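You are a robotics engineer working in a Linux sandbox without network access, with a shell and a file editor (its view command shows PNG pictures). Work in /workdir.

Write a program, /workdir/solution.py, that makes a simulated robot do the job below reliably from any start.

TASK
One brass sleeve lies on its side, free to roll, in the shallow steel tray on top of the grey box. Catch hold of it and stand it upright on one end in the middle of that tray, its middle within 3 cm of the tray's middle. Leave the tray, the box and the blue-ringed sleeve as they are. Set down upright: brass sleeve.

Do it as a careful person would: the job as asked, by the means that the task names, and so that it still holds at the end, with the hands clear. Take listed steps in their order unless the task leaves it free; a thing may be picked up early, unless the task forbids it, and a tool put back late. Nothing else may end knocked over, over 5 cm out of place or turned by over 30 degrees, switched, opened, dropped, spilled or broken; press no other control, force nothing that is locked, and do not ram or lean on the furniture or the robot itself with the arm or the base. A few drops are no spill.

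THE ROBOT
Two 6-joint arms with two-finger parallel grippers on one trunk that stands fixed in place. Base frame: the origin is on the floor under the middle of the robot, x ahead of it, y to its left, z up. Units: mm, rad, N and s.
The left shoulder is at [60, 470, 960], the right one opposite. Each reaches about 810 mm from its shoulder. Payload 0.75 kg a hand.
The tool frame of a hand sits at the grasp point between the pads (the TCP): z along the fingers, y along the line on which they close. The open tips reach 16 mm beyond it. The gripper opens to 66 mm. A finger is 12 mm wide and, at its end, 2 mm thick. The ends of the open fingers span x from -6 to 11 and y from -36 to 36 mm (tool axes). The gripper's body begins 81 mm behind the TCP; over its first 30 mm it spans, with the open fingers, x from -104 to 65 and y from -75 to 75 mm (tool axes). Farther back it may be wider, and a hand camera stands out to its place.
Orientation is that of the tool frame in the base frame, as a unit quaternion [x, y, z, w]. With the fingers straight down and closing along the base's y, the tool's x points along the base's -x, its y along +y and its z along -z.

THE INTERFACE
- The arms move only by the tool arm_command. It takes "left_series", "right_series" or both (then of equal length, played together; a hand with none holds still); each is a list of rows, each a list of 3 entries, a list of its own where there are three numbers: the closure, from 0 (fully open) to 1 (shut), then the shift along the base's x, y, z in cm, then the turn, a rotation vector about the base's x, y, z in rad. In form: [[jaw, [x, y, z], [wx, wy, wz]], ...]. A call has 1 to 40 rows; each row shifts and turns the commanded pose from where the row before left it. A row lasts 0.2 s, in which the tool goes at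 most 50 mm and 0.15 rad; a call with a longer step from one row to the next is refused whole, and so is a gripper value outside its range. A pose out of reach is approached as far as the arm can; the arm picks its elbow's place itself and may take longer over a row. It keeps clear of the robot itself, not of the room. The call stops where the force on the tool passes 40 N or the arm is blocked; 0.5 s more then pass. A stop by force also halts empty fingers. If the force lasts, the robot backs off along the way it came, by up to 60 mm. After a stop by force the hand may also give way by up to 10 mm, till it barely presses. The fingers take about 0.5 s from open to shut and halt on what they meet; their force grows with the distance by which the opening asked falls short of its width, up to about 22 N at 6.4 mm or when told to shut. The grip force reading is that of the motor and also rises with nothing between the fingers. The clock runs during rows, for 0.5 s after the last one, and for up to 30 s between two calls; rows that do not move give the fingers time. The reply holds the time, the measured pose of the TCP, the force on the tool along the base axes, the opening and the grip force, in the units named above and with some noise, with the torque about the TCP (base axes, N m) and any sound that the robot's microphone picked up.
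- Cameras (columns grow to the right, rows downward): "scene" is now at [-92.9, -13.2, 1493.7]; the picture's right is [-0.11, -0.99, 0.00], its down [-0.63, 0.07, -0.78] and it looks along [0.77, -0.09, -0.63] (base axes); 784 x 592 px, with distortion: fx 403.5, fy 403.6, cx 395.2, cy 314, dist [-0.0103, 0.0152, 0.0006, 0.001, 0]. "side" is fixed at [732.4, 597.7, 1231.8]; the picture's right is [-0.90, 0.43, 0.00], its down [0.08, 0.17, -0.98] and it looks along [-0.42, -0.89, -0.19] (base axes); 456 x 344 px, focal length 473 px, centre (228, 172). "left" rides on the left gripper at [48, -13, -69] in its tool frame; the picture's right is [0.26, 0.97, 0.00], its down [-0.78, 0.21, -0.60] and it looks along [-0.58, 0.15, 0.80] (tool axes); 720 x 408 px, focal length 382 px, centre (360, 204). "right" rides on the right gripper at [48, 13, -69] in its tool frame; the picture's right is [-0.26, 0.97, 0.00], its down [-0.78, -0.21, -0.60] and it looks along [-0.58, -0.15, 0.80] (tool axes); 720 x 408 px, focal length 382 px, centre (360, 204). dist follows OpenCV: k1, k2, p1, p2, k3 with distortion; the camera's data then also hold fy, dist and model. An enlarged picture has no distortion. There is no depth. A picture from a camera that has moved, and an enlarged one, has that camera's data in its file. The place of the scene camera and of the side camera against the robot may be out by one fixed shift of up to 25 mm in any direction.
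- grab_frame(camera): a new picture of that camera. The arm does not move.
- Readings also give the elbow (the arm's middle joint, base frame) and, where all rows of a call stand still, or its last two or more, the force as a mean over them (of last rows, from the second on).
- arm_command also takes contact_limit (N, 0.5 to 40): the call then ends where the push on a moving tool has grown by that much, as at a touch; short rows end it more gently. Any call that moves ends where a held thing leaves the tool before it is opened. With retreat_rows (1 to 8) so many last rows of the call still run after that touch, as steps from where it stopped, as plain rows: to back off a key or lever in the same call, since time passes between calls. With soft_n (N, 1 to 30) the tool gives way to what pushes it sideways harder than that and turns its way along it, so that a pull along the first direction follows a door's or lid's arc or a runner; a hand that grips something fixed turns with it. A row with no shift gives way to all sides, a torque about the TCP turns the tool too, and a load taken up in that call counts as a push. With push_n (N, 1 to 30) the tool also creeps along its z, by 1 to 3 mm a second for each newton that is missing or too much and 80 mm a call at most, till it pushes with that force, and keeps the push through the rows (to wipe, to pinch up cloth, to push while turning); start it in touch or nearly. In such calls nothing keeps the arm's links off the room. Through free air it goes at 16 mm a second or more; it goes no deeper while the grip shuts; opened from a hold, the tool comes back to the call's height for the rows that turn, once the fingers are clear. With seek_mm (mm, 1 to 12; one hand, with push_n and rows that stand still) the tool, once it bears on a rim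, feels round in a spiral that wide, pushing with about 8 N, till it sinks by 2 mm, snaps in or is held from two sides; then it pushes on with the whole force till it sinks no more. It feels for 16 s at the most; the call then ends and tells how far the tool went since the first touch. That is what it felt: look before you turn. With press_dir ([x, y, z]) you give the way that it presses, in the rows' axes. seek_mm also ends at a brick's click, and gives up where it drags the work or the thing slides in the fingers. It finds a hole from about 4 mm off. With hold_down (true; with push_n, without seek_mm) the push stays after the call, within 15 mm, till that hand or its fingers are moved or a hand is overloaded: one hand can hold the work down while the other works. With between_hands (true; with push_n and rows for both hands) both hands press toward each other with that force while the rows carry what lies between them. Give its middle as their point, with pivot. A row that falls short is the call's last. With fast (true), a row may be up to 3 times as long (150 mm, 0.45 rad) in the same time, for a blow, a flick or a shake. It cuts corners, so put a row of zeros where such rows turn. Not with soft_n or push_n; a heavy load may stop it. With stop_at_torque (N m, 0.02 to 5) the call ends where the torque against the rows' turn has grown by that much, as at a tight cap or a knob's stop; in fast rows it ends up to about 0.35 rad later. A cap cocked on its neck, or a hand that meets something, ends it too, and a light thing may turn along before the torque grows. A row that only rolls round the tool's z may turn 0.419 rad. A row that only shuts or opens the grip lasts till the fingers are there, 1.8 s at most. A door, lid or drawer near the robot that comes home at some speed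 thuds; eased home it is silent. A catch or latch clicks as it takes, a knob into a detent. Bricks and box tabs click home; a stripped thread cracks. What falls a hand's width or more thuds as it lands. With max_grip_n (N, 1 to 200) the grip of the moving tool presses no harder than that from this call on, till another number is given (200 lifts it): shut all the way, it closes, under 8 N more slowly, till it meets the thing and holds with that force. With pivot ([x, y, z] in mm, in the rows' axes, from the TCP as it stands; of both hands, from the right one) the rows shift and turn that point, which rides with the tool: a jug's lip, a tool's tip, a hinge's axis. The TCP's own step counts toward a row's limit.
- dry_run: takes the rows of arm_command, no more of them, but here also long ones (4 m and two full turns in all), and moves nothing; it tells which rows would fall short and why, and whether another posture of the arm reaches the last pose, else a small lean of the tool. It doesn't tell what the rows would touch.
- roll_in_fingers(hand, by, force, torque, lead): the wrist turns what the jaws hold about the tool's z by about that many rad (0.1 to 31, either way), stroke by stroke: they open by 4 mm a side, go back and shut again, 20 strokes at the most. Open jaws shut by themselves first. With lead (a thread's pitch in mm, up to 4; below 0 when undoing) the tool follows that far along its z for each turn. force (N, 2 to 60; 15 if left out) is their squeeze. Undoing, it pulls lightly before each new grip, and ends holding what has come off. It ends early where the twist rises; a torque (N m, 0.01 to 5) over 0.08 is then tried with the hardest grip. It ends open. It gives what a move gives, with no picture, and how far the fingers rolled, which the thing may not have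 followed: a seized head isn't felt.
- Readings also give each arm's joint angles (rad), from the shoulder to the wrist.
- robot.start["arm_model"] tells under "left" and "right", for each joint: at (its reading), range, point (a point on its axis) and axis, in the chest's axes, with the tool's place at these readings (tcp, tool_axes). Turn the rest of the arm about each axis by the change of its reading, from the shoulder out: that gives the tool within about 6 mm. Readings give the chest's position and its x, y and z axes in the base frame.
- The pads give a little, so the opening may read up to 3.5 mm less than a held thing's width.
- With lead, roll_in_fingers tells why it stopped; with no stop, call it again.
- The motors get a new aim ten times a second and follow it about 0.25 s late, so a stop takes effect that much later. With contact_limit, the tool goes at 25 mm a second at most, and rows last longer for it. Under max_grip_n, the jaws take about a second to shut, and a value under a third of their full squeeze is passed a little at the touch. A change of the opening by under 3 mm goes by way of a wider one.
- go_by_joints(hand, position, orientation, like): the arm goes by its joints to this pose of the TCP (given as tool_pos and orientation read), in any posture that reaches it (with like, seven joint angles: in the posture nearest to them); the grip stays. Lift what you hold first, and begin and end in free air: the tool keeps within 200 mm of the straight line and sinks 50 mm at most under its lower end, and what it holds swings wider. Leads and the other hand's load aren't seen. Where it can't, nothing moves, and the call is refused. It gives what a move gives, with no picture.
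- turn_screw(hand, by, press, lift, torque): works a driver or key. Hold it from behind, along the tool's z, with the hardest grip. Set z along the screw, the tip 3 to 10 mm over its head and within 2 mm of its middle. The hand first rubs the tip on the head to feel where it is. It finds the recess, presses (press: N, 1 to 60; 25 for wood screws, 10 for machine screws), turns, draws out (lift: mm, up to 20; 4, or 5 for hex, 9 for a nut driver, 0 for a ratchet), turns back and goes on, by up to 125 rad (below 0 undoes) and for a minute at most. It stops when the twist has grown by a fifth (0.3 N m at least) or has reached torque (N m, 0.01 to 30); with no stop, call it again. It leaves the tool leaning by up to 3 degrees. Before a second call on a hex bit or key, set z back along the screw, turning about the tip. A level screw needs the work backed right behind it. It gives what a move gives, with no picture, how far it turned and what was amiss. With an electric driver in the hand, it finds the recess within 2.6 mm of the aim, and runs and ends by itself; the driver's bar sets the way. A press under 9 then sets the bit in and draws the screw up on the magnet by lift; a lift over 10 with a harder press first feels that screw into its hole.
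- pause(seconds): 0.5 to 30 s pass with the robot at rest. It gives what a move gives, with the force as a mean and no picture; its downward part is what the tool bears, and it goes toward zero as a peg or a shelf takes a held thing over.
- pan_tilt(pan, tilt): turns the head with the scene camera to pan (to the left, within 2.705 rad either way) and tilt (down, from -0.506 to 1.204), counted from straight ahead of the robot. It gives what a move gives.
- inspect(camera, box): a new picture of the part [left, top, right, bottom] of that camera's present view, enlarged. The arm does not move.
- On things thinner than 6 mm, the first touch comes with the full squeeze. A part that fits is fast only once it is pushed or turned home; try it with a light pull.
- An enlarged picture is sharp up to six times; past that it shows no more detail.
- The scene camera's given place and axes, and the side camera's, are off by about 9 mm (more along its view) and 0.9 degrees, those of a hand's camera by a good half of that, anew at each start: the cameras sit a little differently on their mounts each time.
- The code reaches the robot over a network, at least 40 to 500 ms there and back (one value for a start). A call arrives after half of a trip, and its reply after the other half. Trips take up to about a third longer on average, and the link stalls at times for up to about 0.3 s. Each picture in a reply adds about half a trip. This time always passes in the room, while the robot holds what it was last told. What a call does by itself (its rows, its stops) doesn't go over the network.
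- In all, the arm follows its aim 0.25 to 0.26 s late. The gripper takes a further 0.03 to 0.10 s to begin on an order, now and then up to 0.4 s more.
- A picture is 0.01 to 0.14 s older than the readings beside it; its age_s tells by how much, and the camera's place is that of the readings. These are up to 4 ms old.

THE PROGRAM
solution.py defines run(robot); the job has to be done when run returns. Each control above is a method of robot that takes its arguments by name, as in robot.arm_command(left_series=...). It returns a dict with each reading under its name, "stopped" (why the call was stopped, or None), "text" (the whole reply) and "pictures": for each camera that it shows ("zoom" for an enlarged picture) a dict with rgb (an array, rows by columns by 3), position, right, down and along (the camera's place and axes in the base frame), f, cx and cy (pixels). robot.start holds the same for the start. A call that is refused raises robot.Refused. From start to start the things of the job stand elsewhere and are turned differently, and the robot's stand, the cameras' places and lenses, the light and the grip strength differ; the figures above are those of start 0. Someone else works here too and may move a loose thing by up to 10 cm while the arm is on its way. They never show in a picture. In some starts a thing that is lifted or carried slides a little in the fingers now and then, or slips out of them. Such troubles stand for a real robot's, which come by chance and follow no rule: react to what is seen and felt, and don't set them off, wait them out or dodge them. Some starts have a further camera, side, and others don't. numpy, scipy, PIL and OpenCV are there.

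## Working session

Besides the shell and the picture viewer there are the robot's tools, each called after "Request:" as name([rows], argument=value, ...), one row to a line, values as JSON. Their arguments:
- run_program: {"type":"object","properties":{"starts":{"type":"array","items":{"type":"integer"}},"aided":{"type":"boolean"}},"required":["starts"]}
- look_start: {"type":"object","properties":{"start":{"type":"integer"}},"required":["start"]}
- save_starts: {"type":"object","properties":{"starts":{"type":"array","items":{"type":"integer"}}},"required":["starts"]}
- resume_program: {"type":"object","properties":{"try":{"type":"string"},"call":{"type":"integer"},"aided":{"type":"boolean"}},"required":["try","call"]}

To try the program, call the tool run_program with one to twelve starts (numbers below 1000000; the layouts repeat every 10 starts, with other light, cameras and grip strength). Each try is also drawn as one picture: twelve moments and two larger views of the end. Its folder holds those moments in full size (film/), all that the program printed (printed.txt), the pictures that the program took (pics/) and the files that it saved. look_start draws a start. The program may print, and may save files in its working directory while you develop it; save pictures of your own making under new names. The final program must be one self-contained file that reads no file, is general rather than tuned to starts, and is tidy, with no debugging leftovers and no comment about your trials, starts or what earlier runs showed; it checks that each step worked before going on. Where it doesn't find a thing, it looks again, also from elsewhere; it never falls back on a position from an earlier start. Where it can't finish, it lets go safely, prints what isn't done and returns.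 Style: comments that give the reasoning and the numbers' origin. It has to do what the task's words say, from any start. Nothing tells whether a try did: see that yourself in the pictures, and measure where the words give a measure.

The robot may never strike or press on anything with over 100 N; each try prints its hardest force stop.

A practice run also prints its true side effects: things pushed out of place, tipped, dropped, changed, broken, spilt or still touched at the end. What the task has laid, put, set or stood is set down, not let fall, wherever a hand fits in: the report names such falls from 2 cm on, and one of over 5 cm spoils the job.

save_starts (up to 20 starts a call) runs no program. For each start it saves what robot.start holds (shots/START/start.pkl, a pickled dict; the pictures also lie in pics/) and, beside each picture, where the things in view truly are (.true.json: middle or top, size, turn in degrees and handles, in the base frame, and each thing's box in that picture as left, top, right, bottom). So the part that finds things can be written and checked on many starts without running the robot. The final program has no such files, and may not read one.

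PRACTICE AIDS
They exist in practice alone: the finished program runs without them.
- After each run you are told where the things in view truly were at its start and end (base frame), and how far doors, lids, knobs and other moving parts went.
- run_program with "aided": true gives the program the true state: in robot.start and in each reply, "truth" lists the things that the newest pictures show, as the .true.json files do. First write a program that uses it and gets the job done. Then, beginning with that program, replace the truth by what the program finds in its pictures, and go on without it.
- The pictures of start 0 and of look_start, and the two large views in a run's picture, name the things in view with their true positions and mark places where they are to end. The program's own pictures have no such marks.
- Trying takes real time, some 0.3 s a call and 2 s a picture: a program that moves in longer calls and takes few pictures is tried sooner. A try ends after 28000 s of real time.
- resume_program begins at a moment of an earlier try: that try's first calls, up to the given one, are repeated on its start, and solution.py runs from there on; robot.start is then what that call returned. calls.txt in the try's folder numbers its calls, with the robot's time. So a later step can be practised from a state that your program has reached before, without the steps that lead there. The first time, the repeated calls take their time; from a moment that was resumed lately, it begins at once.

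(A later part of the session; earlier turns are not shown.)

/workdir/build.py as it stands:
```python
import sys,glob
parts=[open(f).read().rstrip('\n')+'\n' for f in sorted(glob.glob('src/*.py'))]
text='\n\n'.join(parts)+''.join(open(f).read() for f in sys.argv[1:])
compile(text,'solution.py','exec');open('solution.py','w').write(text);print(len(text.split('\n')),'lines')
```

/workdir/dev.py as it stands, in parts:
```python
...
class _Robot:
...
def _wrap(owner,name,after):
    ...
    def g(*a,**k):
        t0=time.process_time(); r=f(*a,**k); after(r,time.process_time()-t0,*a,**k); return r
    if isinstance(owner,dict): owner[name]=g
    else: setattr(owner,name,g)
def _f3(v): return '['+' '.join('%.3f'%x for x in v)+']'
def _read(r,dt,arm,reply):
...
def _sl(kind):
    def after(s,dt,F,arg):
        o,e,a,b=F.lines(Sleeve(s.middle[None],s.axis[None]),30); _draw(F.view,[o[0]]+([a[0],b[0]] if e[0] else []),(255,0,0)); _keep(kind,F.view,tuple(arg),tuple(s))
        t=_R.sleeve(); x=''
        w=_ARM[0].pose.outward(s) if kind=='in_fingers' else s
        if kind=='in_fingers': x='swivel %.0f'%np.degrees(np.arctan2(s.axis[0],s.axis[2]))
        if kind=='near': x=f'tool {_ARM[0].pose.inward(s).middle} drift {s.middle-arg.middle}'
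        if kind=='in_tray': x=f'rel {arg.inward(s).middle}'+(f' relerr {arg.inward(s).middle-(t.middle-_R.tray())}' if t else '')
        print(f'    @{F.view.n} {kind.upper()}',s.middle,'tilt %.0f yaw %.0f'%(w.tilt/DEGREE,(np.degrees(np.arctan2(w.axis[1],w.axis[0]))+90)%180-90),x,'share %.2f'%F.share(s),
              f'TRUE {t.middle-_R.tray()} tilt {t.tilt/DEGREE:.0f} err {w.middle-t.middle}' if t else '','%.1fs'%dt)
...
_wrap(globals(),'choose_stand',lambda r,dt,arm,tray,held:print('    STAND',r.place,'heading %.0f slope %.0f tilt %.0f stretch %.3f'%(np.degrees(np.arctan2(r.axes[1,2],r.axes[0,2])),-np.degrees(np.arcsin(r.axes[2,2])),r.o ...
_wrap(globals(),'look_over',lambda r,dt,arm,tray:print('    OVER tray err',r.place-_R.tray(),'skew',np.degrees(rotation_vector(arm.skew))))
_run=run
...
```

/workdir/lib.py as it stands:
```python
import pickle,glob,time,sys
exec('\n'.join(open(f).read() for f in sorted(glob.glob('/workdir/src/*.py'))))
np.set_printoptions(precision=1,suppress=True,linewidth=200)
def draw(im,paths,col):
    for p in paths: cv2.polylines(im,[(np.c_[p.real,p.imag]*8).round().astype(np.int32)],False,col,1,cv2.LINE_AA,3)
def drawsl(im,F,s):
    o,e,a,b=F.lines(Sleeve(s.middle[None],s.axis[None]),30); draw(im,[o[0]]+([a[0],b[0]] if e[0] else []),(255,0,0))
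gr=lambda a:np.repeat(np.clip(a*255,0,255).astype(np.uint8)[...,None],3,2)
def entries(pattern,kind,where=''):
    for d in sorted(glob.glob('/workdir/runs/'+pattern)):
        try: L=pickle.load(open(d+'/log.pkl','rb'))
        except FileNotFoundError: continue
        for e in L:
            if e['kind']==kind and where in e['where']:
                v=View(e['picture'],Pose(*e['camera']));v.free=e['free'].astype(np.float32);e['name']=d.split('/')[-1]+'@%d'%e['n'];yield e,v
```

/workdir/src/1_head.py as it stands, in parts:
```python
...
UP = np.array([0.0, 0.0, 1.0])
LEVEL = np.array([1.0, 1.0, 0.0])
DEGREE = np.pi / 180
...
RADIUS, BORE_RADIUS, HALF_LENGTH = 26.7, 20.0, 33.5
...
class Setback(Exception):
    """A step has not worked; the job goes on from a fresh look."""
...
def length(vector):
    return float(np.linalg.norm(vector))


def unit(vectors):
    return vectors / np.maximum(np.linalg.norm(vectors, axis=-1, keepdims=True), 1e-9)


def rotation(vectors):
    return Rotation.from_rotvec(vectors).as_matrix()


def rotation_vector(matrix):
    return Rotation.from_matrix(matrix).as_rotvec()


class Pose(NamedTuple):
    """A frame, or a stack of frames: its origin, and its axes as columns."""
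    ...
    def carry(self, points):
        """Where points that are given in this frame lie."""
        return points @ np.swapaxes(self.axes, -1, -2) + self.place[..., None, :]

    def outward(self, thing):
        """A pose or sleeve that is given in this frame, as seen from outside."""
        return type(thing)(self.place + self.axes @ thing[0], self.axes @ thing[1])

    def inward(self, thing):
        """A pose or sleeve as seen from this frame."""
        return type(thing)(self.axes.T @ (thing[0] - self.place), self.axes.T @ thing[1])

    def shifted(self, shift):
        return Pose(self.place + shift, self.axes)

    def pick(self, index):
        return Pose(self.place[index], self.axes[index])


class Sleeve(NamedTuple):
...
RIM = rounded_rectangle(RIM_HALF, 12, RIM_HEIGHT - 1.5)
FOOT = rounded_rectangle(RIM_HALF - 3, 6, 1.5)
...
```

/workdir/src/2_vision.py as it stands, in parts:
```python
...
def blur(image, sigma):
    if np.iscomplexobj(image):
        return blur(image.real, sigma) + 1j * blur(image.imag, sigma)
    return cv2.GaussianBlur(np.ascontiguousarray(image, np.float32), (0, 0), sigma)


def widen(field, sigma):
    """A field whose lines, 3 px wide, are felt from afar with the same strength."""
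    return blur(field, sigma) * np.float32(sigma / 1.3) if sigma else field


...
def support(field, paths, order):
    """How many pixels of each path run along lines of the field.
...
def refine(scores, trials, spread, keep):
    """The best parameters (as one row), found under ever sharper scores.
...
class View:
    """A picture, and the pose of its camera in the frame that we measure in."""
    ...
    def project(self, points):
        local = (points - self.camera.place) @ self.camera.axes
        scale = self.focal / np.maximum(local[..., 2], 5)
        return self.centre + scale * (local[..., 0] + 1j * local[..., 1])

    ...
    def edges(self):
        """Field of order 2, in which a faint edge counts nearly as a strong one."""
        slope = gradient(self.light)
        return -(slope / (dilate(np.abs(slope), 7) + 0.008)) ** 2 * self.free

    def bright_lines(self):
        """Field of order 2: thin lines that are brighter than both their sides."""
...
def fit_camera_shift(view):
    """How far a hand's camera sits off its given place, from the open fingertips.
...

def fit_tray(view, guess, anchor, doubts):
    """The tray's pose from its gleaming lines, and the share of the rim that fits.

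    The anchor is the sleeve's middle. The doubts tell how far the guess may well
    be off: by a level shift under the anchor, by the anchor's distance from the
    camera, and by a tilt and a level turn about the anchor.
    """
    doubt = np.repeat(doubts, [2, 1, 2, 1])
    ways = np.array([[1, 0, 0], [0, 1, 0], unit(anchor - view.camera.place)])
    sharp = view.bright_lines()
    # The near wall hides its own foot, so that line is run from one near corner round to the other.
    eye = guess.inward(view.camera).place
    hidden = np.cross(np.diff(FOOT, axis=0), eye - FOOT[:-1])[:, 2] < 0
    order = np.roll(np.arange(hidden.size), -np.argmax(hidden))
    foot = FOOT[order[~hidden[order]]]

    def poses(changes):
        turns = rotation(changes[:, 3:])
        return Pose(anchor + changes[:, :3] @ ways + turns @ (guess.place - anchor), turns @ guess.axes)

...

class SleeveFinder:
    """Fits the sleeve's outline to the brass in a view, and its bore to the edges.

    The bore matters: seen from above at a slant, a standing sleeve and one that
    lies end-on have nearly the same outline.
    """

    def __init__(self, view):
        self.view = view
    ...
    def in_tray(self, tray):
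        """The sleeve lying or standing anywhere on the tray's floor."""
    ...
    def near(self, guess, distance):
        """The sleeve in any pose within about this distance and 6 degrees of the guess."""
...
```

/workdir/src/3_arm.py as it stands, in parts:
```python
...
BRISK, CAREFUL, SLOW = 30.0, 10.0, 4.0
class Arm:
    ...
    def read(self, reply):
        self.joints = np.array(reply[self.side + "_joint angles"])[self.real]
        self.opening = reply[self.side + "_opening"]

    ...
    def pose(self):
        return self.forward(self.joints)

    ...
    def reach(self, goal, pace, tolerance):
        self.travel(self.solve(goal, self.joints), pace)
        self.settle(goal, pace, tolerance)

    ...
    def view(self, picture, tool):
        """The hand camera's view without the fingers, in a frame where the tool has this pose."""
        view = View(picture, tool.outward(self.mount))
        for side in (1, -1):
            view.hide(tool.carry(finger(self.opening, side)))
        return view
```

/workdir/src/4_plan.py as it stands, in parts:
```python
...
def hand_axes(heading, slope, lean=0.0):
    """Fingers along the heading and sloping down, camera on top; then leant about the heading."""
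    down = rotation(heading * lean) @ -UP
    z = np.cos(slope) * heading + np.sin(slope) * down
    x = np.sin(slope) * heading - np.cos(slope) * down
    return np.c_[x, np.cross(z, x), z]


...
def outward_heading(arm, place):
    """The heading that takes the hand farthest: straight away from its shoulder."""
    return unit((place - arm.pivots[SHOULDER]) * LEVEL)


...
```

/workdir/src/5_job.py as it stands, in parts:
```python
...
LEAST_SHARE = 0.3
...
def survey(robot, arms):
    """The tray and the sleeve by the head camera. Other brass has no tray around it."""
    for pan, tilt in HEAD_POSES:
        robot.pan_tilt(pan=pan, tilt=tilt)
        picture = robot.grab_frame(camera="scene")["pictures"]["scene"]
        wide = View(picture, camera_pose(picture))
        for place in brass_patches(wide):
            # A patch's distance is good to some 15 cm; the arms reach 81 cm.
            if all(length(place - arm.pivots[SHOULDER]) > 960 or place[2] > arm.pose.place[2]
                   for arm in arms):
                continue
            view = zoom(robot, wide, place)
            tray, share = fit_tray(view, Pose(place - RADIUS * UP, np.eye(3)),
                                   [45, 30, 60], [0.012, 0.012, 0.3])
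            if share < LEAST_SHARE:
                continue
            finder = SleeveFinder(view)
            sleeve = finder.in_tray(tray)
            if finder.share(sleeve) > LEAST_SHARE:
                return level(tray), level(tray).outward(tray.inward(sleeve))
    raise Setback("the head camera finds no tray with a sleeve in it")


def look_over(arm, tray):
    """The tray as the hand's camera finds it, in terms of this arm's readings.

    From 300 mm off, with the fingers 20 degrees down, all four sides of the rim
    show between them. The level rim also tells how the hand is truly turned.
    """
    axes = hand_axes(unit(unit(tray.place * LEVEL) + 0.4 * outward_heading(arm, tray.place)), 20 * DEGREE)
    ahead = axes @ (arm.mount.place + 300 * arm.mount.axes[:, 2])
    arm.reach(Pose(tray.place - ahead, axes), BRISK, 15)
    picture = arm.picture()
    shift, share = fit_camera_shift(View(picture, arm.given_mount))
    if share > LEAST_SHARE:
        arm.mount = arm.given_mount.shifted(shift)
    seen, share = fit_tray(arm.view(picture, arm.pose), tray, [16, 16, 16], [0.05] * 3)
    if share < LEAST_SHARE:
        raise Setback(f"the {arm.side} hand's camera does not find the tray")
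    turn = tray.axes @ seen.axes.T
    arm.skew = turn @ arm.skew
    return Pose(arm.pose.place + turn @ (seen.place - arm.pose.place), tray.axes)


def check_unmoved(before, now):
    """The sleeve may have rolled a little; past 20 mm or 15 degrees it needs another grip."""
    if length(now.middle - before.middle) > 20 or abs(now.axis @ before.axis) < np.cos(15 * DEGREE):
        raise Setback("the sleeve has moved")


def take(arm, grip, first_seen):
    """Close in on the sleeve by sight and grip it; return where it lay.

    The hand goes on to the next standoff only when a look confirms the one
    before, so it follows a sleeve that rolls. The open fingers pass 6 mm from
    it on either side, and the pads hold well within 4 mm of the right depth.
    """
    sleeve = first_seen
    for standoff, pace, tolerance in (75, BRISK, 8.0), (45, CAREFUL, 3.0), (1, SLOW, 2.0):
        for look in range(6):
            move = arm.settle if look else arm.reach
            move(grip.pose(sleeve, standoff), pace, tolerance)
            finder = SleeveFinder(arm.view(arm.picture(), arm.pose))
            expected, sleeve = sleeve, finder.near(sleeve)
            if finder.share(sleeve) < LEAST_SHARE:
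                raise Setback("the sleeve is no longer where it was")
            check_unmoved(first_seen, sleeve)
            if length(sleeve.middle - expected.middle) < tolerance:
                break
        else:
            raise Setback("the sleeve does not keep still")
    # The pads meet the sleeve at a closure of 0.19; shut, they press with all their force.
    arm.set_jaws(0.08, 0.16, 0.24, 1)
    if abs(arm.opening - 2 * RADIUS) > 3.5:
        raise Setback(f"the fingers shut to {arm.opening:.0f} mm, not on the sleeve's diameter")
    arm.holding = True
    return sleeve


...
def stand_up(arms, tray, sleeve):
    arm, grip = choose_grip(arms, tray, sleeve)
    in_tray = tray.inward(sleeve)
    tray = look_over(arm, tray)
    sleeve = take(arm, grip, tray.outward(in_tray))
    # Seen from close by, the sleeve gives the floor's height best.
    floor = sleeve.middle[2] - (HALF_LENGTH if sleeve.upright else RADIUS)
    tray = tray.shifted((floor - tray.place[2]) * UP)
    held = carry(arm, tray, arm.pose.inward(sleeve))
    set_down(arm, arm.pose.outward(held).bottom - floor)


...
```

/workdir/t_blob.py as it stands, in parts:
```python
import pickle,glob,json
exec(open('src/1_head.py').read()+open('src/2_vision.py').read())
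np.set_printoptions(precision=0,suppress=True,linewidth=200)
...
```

View /workdir/pics/m15.png

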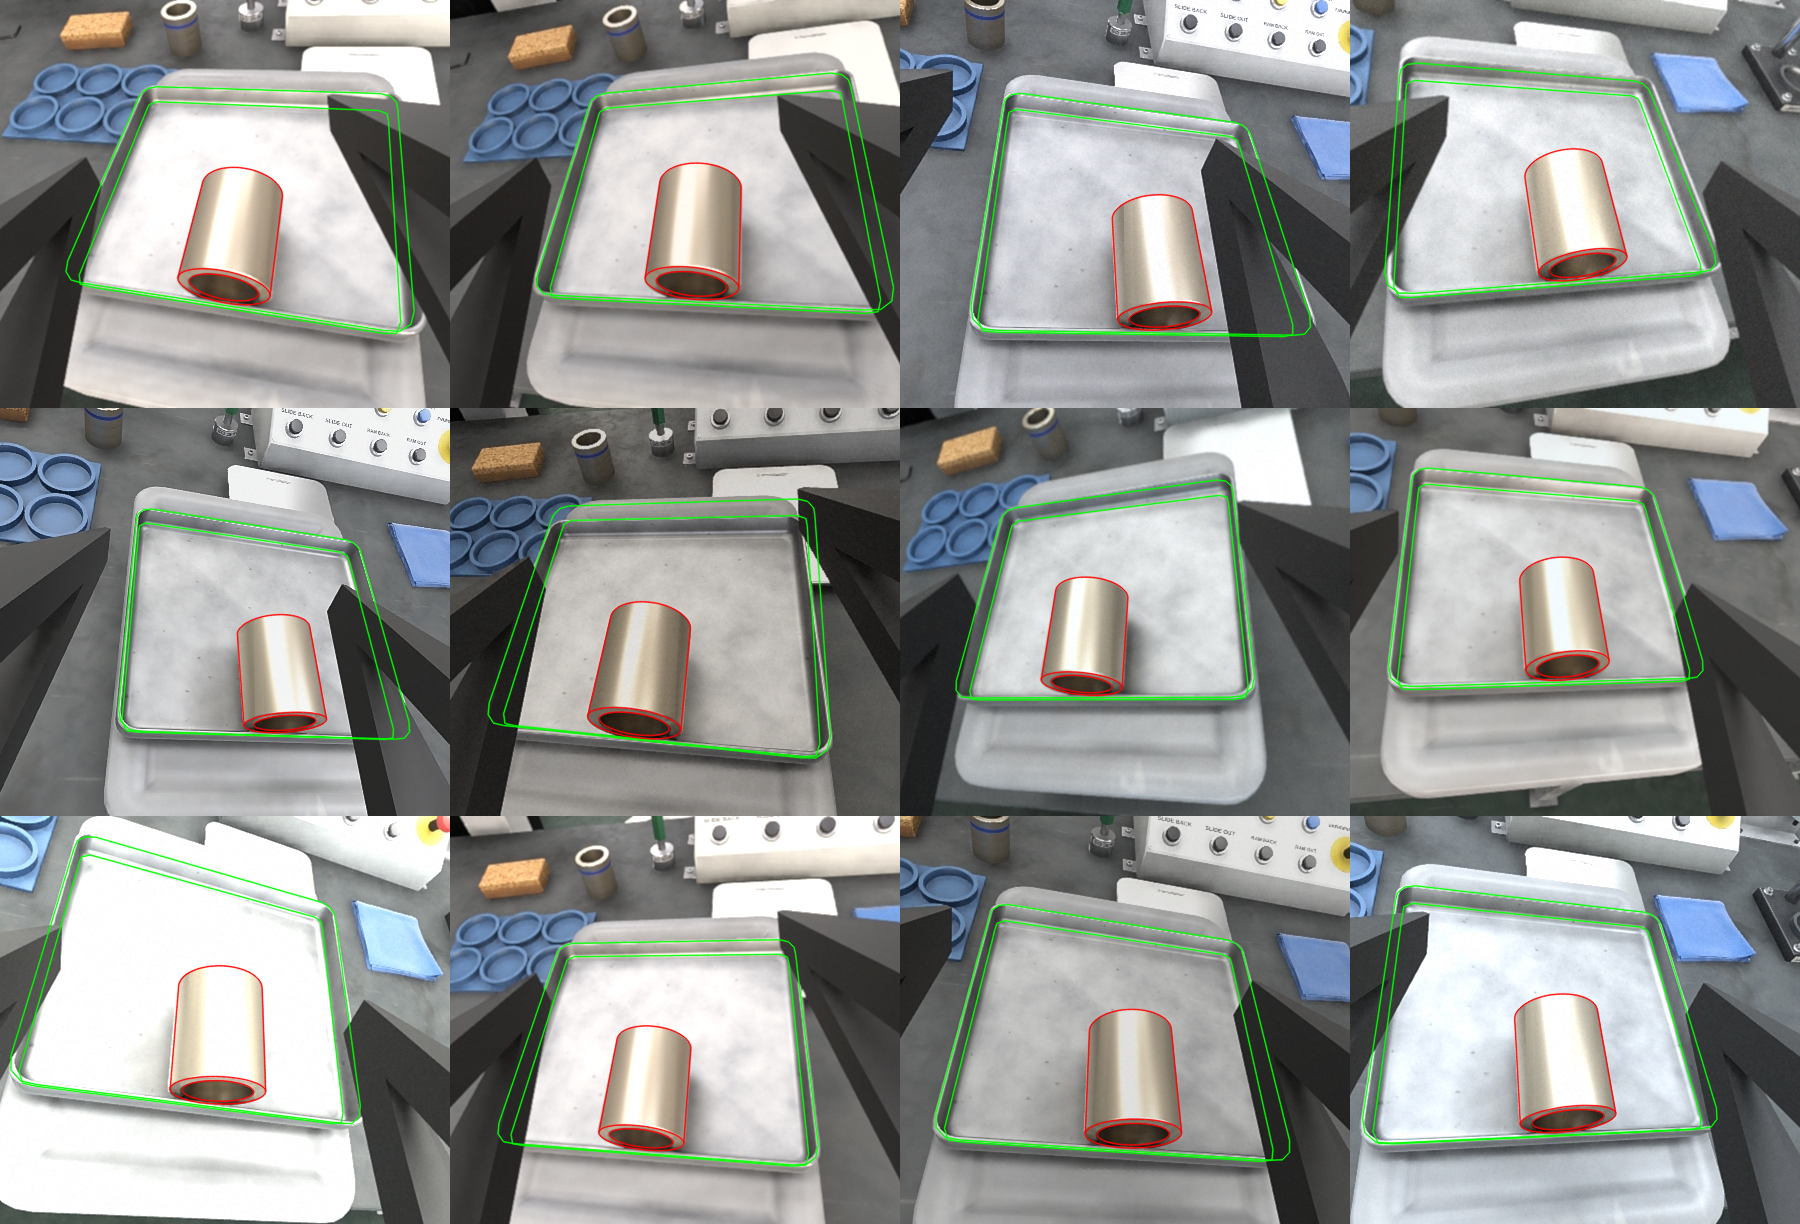

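```bash
cd /workdir && python - <<'EOF'
s=open('src/2_vision.py').read()
a=s.index("def fit_tray(");b=s.index("class SleeveFinder")
s=s[:a]+'''def fit_tray(view, guess, anchor, shift_doubts, turn_doubts):
    """The tray's pose from its gleaming rim, and the share of the rim that fits.

    The doubts are three shifts, and three turns about the anchor, by each of
    which the guess may well be off.
    """
    gleams = view.bright_lines()
    sharp = gleams + EW * blur(view.edges(), 1.5)
    eye = guess.inward(view.camera).place
    hidden = np.cross(np.diff(FOOT, axis=0), eye - FOOT[:-1])[:, 2] < 0
    order = np.roll(np.arange(hidden.size), -np.argmax(hidden))
    foot = FOOT[order[~hidden[order]]]

    def poses(changes):
        turns = rotation(changes[:, 3:] @ turn_doubts)
        return Pose(anchor + changes[:, :3] @ shift_doubts + turns @ (guess.place - anchor),
                    turns @ guess.axes)

    def scorer(field, stride):
        def score(changes):
            trays = poses(changes)
            on_rim, on_foot = (support(field, view.project(trays.carry(line[::stride])), 2)
                               for line in (RIM, foot))
            # Straying by one doubt costs as much as 6 px of line: enough to settle
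            # what the picture leaves open, too little to outweigh what it shows.
            return on_rim + FW * on_foot - 6 * (changes ** 2).sum(axis=1)
        return score

    scores = [scorer(widen(sharp, 4.5), 3), scorer(widen(sharp, 2.2), 1), scorer(sharp, 1)]
    trials = np.random.default_rng(0).standard_normal((60000, 6))
    spread = np.r_[4 / np.linalg.norm(shift_doubts, axis=1), 0.02 / np.linalg.norm(turn_doubts, axis=1)]
    tray = poses(refine(scores, trials, np.minimum(spread, 1), 24))
    rim = view.project(tray.carry(RIM))
    return tray.pick(0), support(sharp, rim, 2)[0] / max(support(view.free, rim, 0)[0], 200)


'''+s[b:]
open('src/2_vision.py','w').write(s)
EOF
cat > t_tray3.py <<'EOF'
exec(open('lib.py').read())
for kind,pat in(('look_over','00[89]*'),('survey','00[89]*')):
  for e,v in entries(pat,'tray',kind):
    g=Pose(*e['arg'][0]);F=SleeveFinder(v);out=[]
    T=np.array(e['truth']['blank tray']['top']);rel=Sleeve(np.array(e['truth']['brass sleeve']['centre'])-T,np.array([1.,0,0]))
    if kind=='look_over':
        x=g.outward(rel);s=F.near(x,16);R=rotation(np.cross(x.axis,s.axis));g2=Pose(s.middle+R@(g.place-x.middle),R@g.axes)
    for FW,EW in((0,0),(0,.6),(.5,0),(.5,.6)):
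        if kind=='look_over': tray,q=fit_tray(v,g2,s.middle,np.diag([8,8,1.5]),.01*np.eye(3)+.04*np.outer(s.axis,s.axis))
        else:
            an=g.place+26.7*UP;tray,q=fit_tray(v,g,an,np.array([[45,0,0],[0,45,0],60*unit(an-v.camera.place)]),np.diag([.012,.012,.3]));s=F.in_tray(tray)
        out.append('%s %s %.2f'%(np.degrees(rotation_vector(tray.axes))[:2],(tray.inward(s).middle-rel.middle)[:2],q))
    print(e['name'][4:],' | '.join(out))
EOF
python t_tray3.py | sed 's/  */ /g;s/\[ /[/g'
```

```text
start0@7 [-1.1 1.6] [-0.2 3.7] 0.58 | [-1.7 1.8] [0.5 1.6] 0.73 | [-1.1 1.6] [-0.2 3.6] 0.58 | [-1.6 1.8] [0.5 1.5] 0.73
start3@7 [4.7 2.9] [0.7 -2.7] 0.53 | [4.4 3. ] [1. 12.2] 0.58 | [4.8 2.8] [0.7 -2.4] 0.52 | [4.4 2.4] [0.9 -2.5] 0.65
start3@17 [0.9 2.2] [1. -1.] 0.56 | [0.9 2.3] [1.2 -0.6] 0.72 | [1. 2.1] [0.9 -0.8] 0.55 | [0.7 2.1] [1.1 -0.9] 0.69
start10@7 [-0.5 2. ] [0.4 -0.7] 0.62 | [-0.9 2. ] [0.4 -0.8] 0.78 | [-1.7 1.3] [0.5 -1. ] 0.53 | [-1.8 1.3] [0.5 -1. ] 0.70
start11@7 [-0.5 -1.3] [0.7 -1.9] 0.35 | [-0.5 -0.8] [1.4 -1.7] 0.54 | [-0.4 -1.2] [0.8 -1.9] 0.35 | [-0.5 -1. ] [1.1 -1.6] 0.53
start12@7 [0.2 -1.1] [0.3 -0.3] 0.55 | [0.2 -1.1] [0.4 -0.2] 0.70 | [0.1 -1.3] [0.2 -0.3] 0.53 | [0.1 -1.4] [0.3 -0.2] 0.68
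start13@7 [6.4 3.4] [0.8 1.6] 0.47 | [6.3 3.3] [0.9 1.7] 0.65 | [6.2 3.3] [0.8 1.6] 0.47 | [6.2 3.2] [0.8 1.6] 0.65
start14@7 [-2.2 -3.3] [0.6 1.5] 0.38 | [-2.2 -3.1] [0.9 1.6] 0.56 | [-2.3 -3.3] [0.7 1.5] 0.38 | [-2.2 -3.1] [0.8 1.5] 0.56
start15@7 [-1.6 -2.4] [1.5 -1.6] 0.55 | [-2.3 -2. ] [1.5 -2.1] 0.72 | [-2.1 -1.9] [1.5 -2.1] 0.55 | [-2.1 -1.9] [1.5 -2. ] 0.73
start17@7 [3.8 -4.7] [0.9 -3.6] 0.46 | [3.8 -4.7] [1. -3.6] 0.57 | [3.9 -5. ] [0.9 -3.5] 0.45 | [4.6 -5.1] [1.1 -2.4] 0.56
start3@7 [6.1 2.9] [0.8 1.6] 0.66 | [6. 2.9] [0.8 1.6] 0.84 | [5.9 2.8] [0.8 1.5] 0.65 | [5.9 2.7] [0.8 1.6] 0.84
start8@7 [-2.5 2. ] [0.7 -1.3] 0.69 | [-2.5 2. ] [0.7 -1.4] 0.87 | [-2.6 1.7] [0.6 -1.5] 0.67 | [-2.6 1.7] [0.6 -1.5] 0.84
start9@7 [0.8 -0.4] [0.2 -0.8] 0.50 | [0.8 -0.3] [0.3 -0.8] 0.67 | [0.8 -0.3] [0.2 -0.8] 0.50 | [0.8 -0.4] [0.3 -0.7] 0.67
start0@5 [1.2 0.1] [0.2 -0.1] 0.61 | [1.2 0.1] [0.3 -0.1] 0.76 | [1.2 0.1] [0.2 -0.1] 0.61 | [1.3 0.1] [0.4 -0.2] 0.76
start0@40 [1.2 0.1] [0.3 0.1] 0.57 | [1.2 0.1] [0.3 0. ] 0.73 | [1.2 0.1] [0.2 0.1] 0.57 | [1.3 0. ] [0.4 -0. ] 0.73
start3@5 [0.6 -0.7] [1.2 -0.1] 0.72 | [0.6 -0.7] [1.2 -0.1] 0.90 | [0.6 -0.7] [1.2 -0.1] 0.72 | [0.6 -0.8] [1.2 -0.1] 0.90
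start3@15 [0.7 -0.7] [1.3 -0.1] 0.71 | [0.7 -0.7] [1.3 -0.1] 0.88 | [0.6 -0.7] [1.2 -0.1] 0.70 | [0.7 -0.8] [1.3 -0.1] 0.88
start3@52 [0.7 -0.8] [1.4 0.4] 0.65 | [0.7 -0.8] [1.4 0.4] 0.83 | [0.7 -0.8] [1.4 0.4] 0.65 | [0.7 -0.9] [1.3 0.3] 0.83
start10@5 [1. -0.] [0.6 -0.1] 0.55 | [0.9 -0.1] [0.9 -0.1] 0.72 | [1. -0.] [0.6 -0.1] 0.55 | [1. -0.1] [0.9 -0.1] 0.72
start11@5 [-0.1 0.4] [-1. -0.1] 0.54 | [-0. 0.4] [-0.9 -0.1] 0.72 | [-0.1 0.4] [-1. -0.1] 0.54 | [-0. 0.4] [-0.8 -0.1] 0.72
start12@5 [1.3 -0.6] [-0. -0.] 0.49 | [1.3 -0.7] [0.1 0. ] 0.66 | [1.2 -0.7] [-0. -0.] 0.48 | [1.2 -0.8] [0.2 -0.1] 0.66
start13@5 [0.8 0.3] [-0.2 0. ] 0.47 | [0.6 0.1] [0.2 -0. ] 0.63 | [0.9 0.2] [-0.2 0.1] 0.47 | [1. 0.2] [-0. 0.1] 0.63
start14@5 [0.3 -0.2] [-0. 0.2] 0.61 | [0.3 -0.2] [0.1 0.2] 0.78 | [0.3 -0.2] [0. 0.2] 0.61 | [0.3 -0.2] [0.1 0.2] 0.78
start15@5 [0.3 0. ] [0.4 0.2] 0.66 | [0.2 -0. ] [0.4 0.2] 0.85 | [0.2 0. ] [0.4 0.2] 0.66 | [0.3 -0. ] [0.5 0.2] 0.85
start17@5 [0.3 0.4] [-0.5 0.1] 0.63 | [0.4 0.3] [-0.4 0.1] 0.80 | [0.4 0.3] [-0.5 0.1] 0.63 | [0.5 0.2] [-0.3 0.2] 0.80
start3@5 [0.5 -0.7] [1.2 -0.2] 0.71 | [0.6 -0.7] [1.2 -0.1] 0.89 | [0.5 -0.7] [1.2 -0.2] 0.71 | [0.6 -0.7] [1.2 -0.1] 0.89
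start8@5 [0.7 0.2] [0.1 0.1] 0.63 | [0.7 0.1] [0.3 0. ] 0.78 | [0.7 0.2] [0.1 0.1] 0.63 | [0.7 0.1] [0.3 -0. ] 0.78
start9@5 [-0.2 -0.1] [-1.2 -0.1] 0.44 | [-0.2 0.8] [25.8 -0.1] 0.56 | [-0.2 -0.1] [-1.2 -0. ] 0.44 | [-0.1 -0.2] [-0.9 0. ] 0.61
```

```bash
cd /workdir && python - <<'EOF'
s=open('src/2_vision.py').read()
s=s.replace('''    gleams = view.bright_lines()
    sharp = gleams + EW * blur(view.edges(), 1.5)
''','''    sharp = view.bright_lines()
    # The near wall hides its own foot.
''').replace("FW * on_foot","0.5 * on_foot").replace("from its gleaming rim, and","from its gleaming lines, and")
open('src/2_vision.py','w').write(s)
s=open('src/5_job.py').read()
s=s.replace('''            tray, share = fit_tray(view, Pose(place - RADIUS * UP, np.eye(3)),
                                   [45, 30, 60], [0.012, 0.012, 0.3])
''','''            tray, share = fit_tray(view, Pose(place - RADIUS * UP, np.eye(3)), place,
                                   np.array([[45, 0, 0], [0, 50, 0], 60 * unit(place - view.camera.place)]),
                                   np.diag([0.012, 0.012, 0.3]))
''')
a=s.index("def look_over(");b=s.index("def take(")
s=s[:a]+'''def look_again(finder, expected, doubt):
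    """The sleeve, if it is still within three doubts (mm) and 15 degrees of where it was."""
    sleeve = finder.near(expected, doubt)
    if (finder.share(sleeve) < LEAST_SHARE or length(sleeve.middle - expected.middle) > 3 * doubt
            or sleeve.axis @ expected.axis < np.cos(15 * DEGREE)):
        raise Setback("the sleeve is no longer where it was")
    return sleeve


def look_over(arm, tray, sleeve):
    """Tray and sleeve as the hand's camera finds them, in terms of this arm's readings.

    From 300 mm off, with the fingers 20 degrees down, the tray shows between
    them. Its level rim also tells how the hand is truly turned.
    """
    axes = hand_axes(unit(unit(tray.place * LEVEL) + 0.4 * outward_heading(arm, tray.place)), 20 * DEGREE)
    ahead = axes @ (arm.mount.place + 300 * arm.mount.axes[:, 2])
    arm.reach(Pose(tray.place + (sleeve.middle - tray.place) * [0, 0.6, 0] - ahead, axes), BRISK, 15)
    picture = arm.picture()
    shift, share = fit_camera_shift(View(picture, arm.given_mount))
    if share > LEAST_SHARE:
        arm.mount = arm.given_mount.shifted(shift)
    view = arm.view(picture, arm.pose)
    seen = look_again(SleeveFinder(view), sleeve, 20)
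    # The sleeve settles all about the tray but a turn round its own axis, unless it has rolled.
    turn = rotation(np.cross(sleeve.axis, seen.axis))
    guess = Pose(seen.middle, turn).outward(tray.shifted(-sleeve.middle))
    seen_tray, share = fit_tray(view, guess, seen.middle, np.diag([12, 12, 1.5]),
                                0.01 * np.eye(3) + 0.04 * np.outer(seen.axis, seen.axis))
    if share < 0.2:
        raise Setback(f"the {arm.side} hand's camera does not find the tray around the sleeve")
    in_tool = arm.pose.inward(seen_tray), arm.pose.inward(seen)
    arm.skew = tray.axes @ seen_tray.axes.T @ arm.skew
    return [arm.pose.outward(thing) for thing in in_tool]


'''+s[b:]
s=s.replace('''            expected, sleeve = sleeve, finder.near(sleeve)
            if finder.share(sleeve) < LEAST_SHARE:
                raise Setback("the sleeve is no longer where it was")
            check_unmoved(first_seen, sleeve)
''','''            expected, sleeve = sleeve, look_again(finder, sleeve, 6)
''').replace("def take(arm, grip, first_seen):","def take(arm, grip, sleeve):").replace("    sleeve = first_seen\n","")
s=s.replace('''    in_tray = tray.inward(sleeve)
    tray = look_over(arm, tray)
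    sleeve = take(arm, grip, tray.outward(in_tray))
''','''    tray, sleeve = look_over(arm, tray, sleeve)
    sleeve = take(arm, grip, sleeve)
''')
open('src/5_job.py','w').write(s)
s=open('dev.py').read()
s=s.replace("lambda r,dt,arm,tray:print('    OVER tray err',r.place","lambda r,dt,arm,*a:print('    OVER tray err',r[0].place").replace("def after(s,dt,F,arg):","def after(s,dt,F,arg,*more):")
s=s.replace("t0=time.process_time(); r=f(*a,**k); after(r,time.process_time()-t0,*a,**k); return r","""t0=time.process_time(); r=f(*a,**k)
        try: after(r,time.process_time()-t0,*a,**k)
        except Exception as x: print('HarnessError',repr(x))
        return r""")
open('dev.py','w').write(s)
EOF
python build.py dev.py
```

```text
1059 lines
```

Request:
run_program(starts=[8], aided=true)

```text
start 8: the program ran to its end; ended at 62 s after 41 calls; force stops 0; side effects: none; picture: runs/010_start8/film.png
truly, at the start (base frame, mm): brass sleeve middle [515.0, 81.0, 1010.0], turned -90.0 degrees; blank tray top [570.0, 81.0, 983.0], turned -90.0 degrees; steel tray middle [570.0, 81.0, 990.0], turned -90.0 degrees; box lid middle [570.0, 81.0, 967.0], turned 0.0 degrees; shipping box middle [570.0, 81.0, 911.0], turned 0.0 degrees
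truly, at the end (base frame, mm): brass sleeve middle [568.0, 89.0, 1017.0], turned 63.0 degrees; blank tray top [570.0, 81.0, 983.0], turned -90.0 degrees; steel tray middle [570.0, 81.0, 990.0], turned -90.0 degrees; box lid middle [570.0, 81.0, 967.0], turned 0.0 degrees; shipping box middle [570.0, 81.0, 911.0], turned 0.0 degrees
truly, parts that move: parts scale tare button slides from 0 (shut) to 2 (open) mm: -0 at the start, -0 to -0 on the way, -0 at the end; slide back button slides from 0 (shut) to 4 (open) mm: -0 at the start, -0 to -0 on the way, -0 at the end; slide out button slides from 0 (shut) to 4 (open) mm: -0 at the start, -0 to -0 on the way, -0 at the end

 38  60.9 l withdraw/park          [ 268.2  292.  1150. ] miss [-1.8  2.  10. ] q [0.679 -0.260 1.546 0.040 1.829 0.703] lead [ -1 -23  20  -1  -5   3] F15 o 66.0 
    @41 TRAY [580.2  86.  962.2] err [ 10.2   5.  -20.8] turn [0.8 0.1 0.9] share 0.66 1.4s
    @41 IN_TRAY [577.6  93.4 995.8] tilt 1 yaw -83 rel [-2.5  8.  33.5] relerr [-0.5 -0.  -0.5] share 0.55 TRUE [-2.  8. 34.] tilt 0 err [  9.6   4.4 -21.2] 0.9s
Done: the sleeve stands 8 mm from the tray's middle.
END [-2.  8. 34.] tilt 0.0
```

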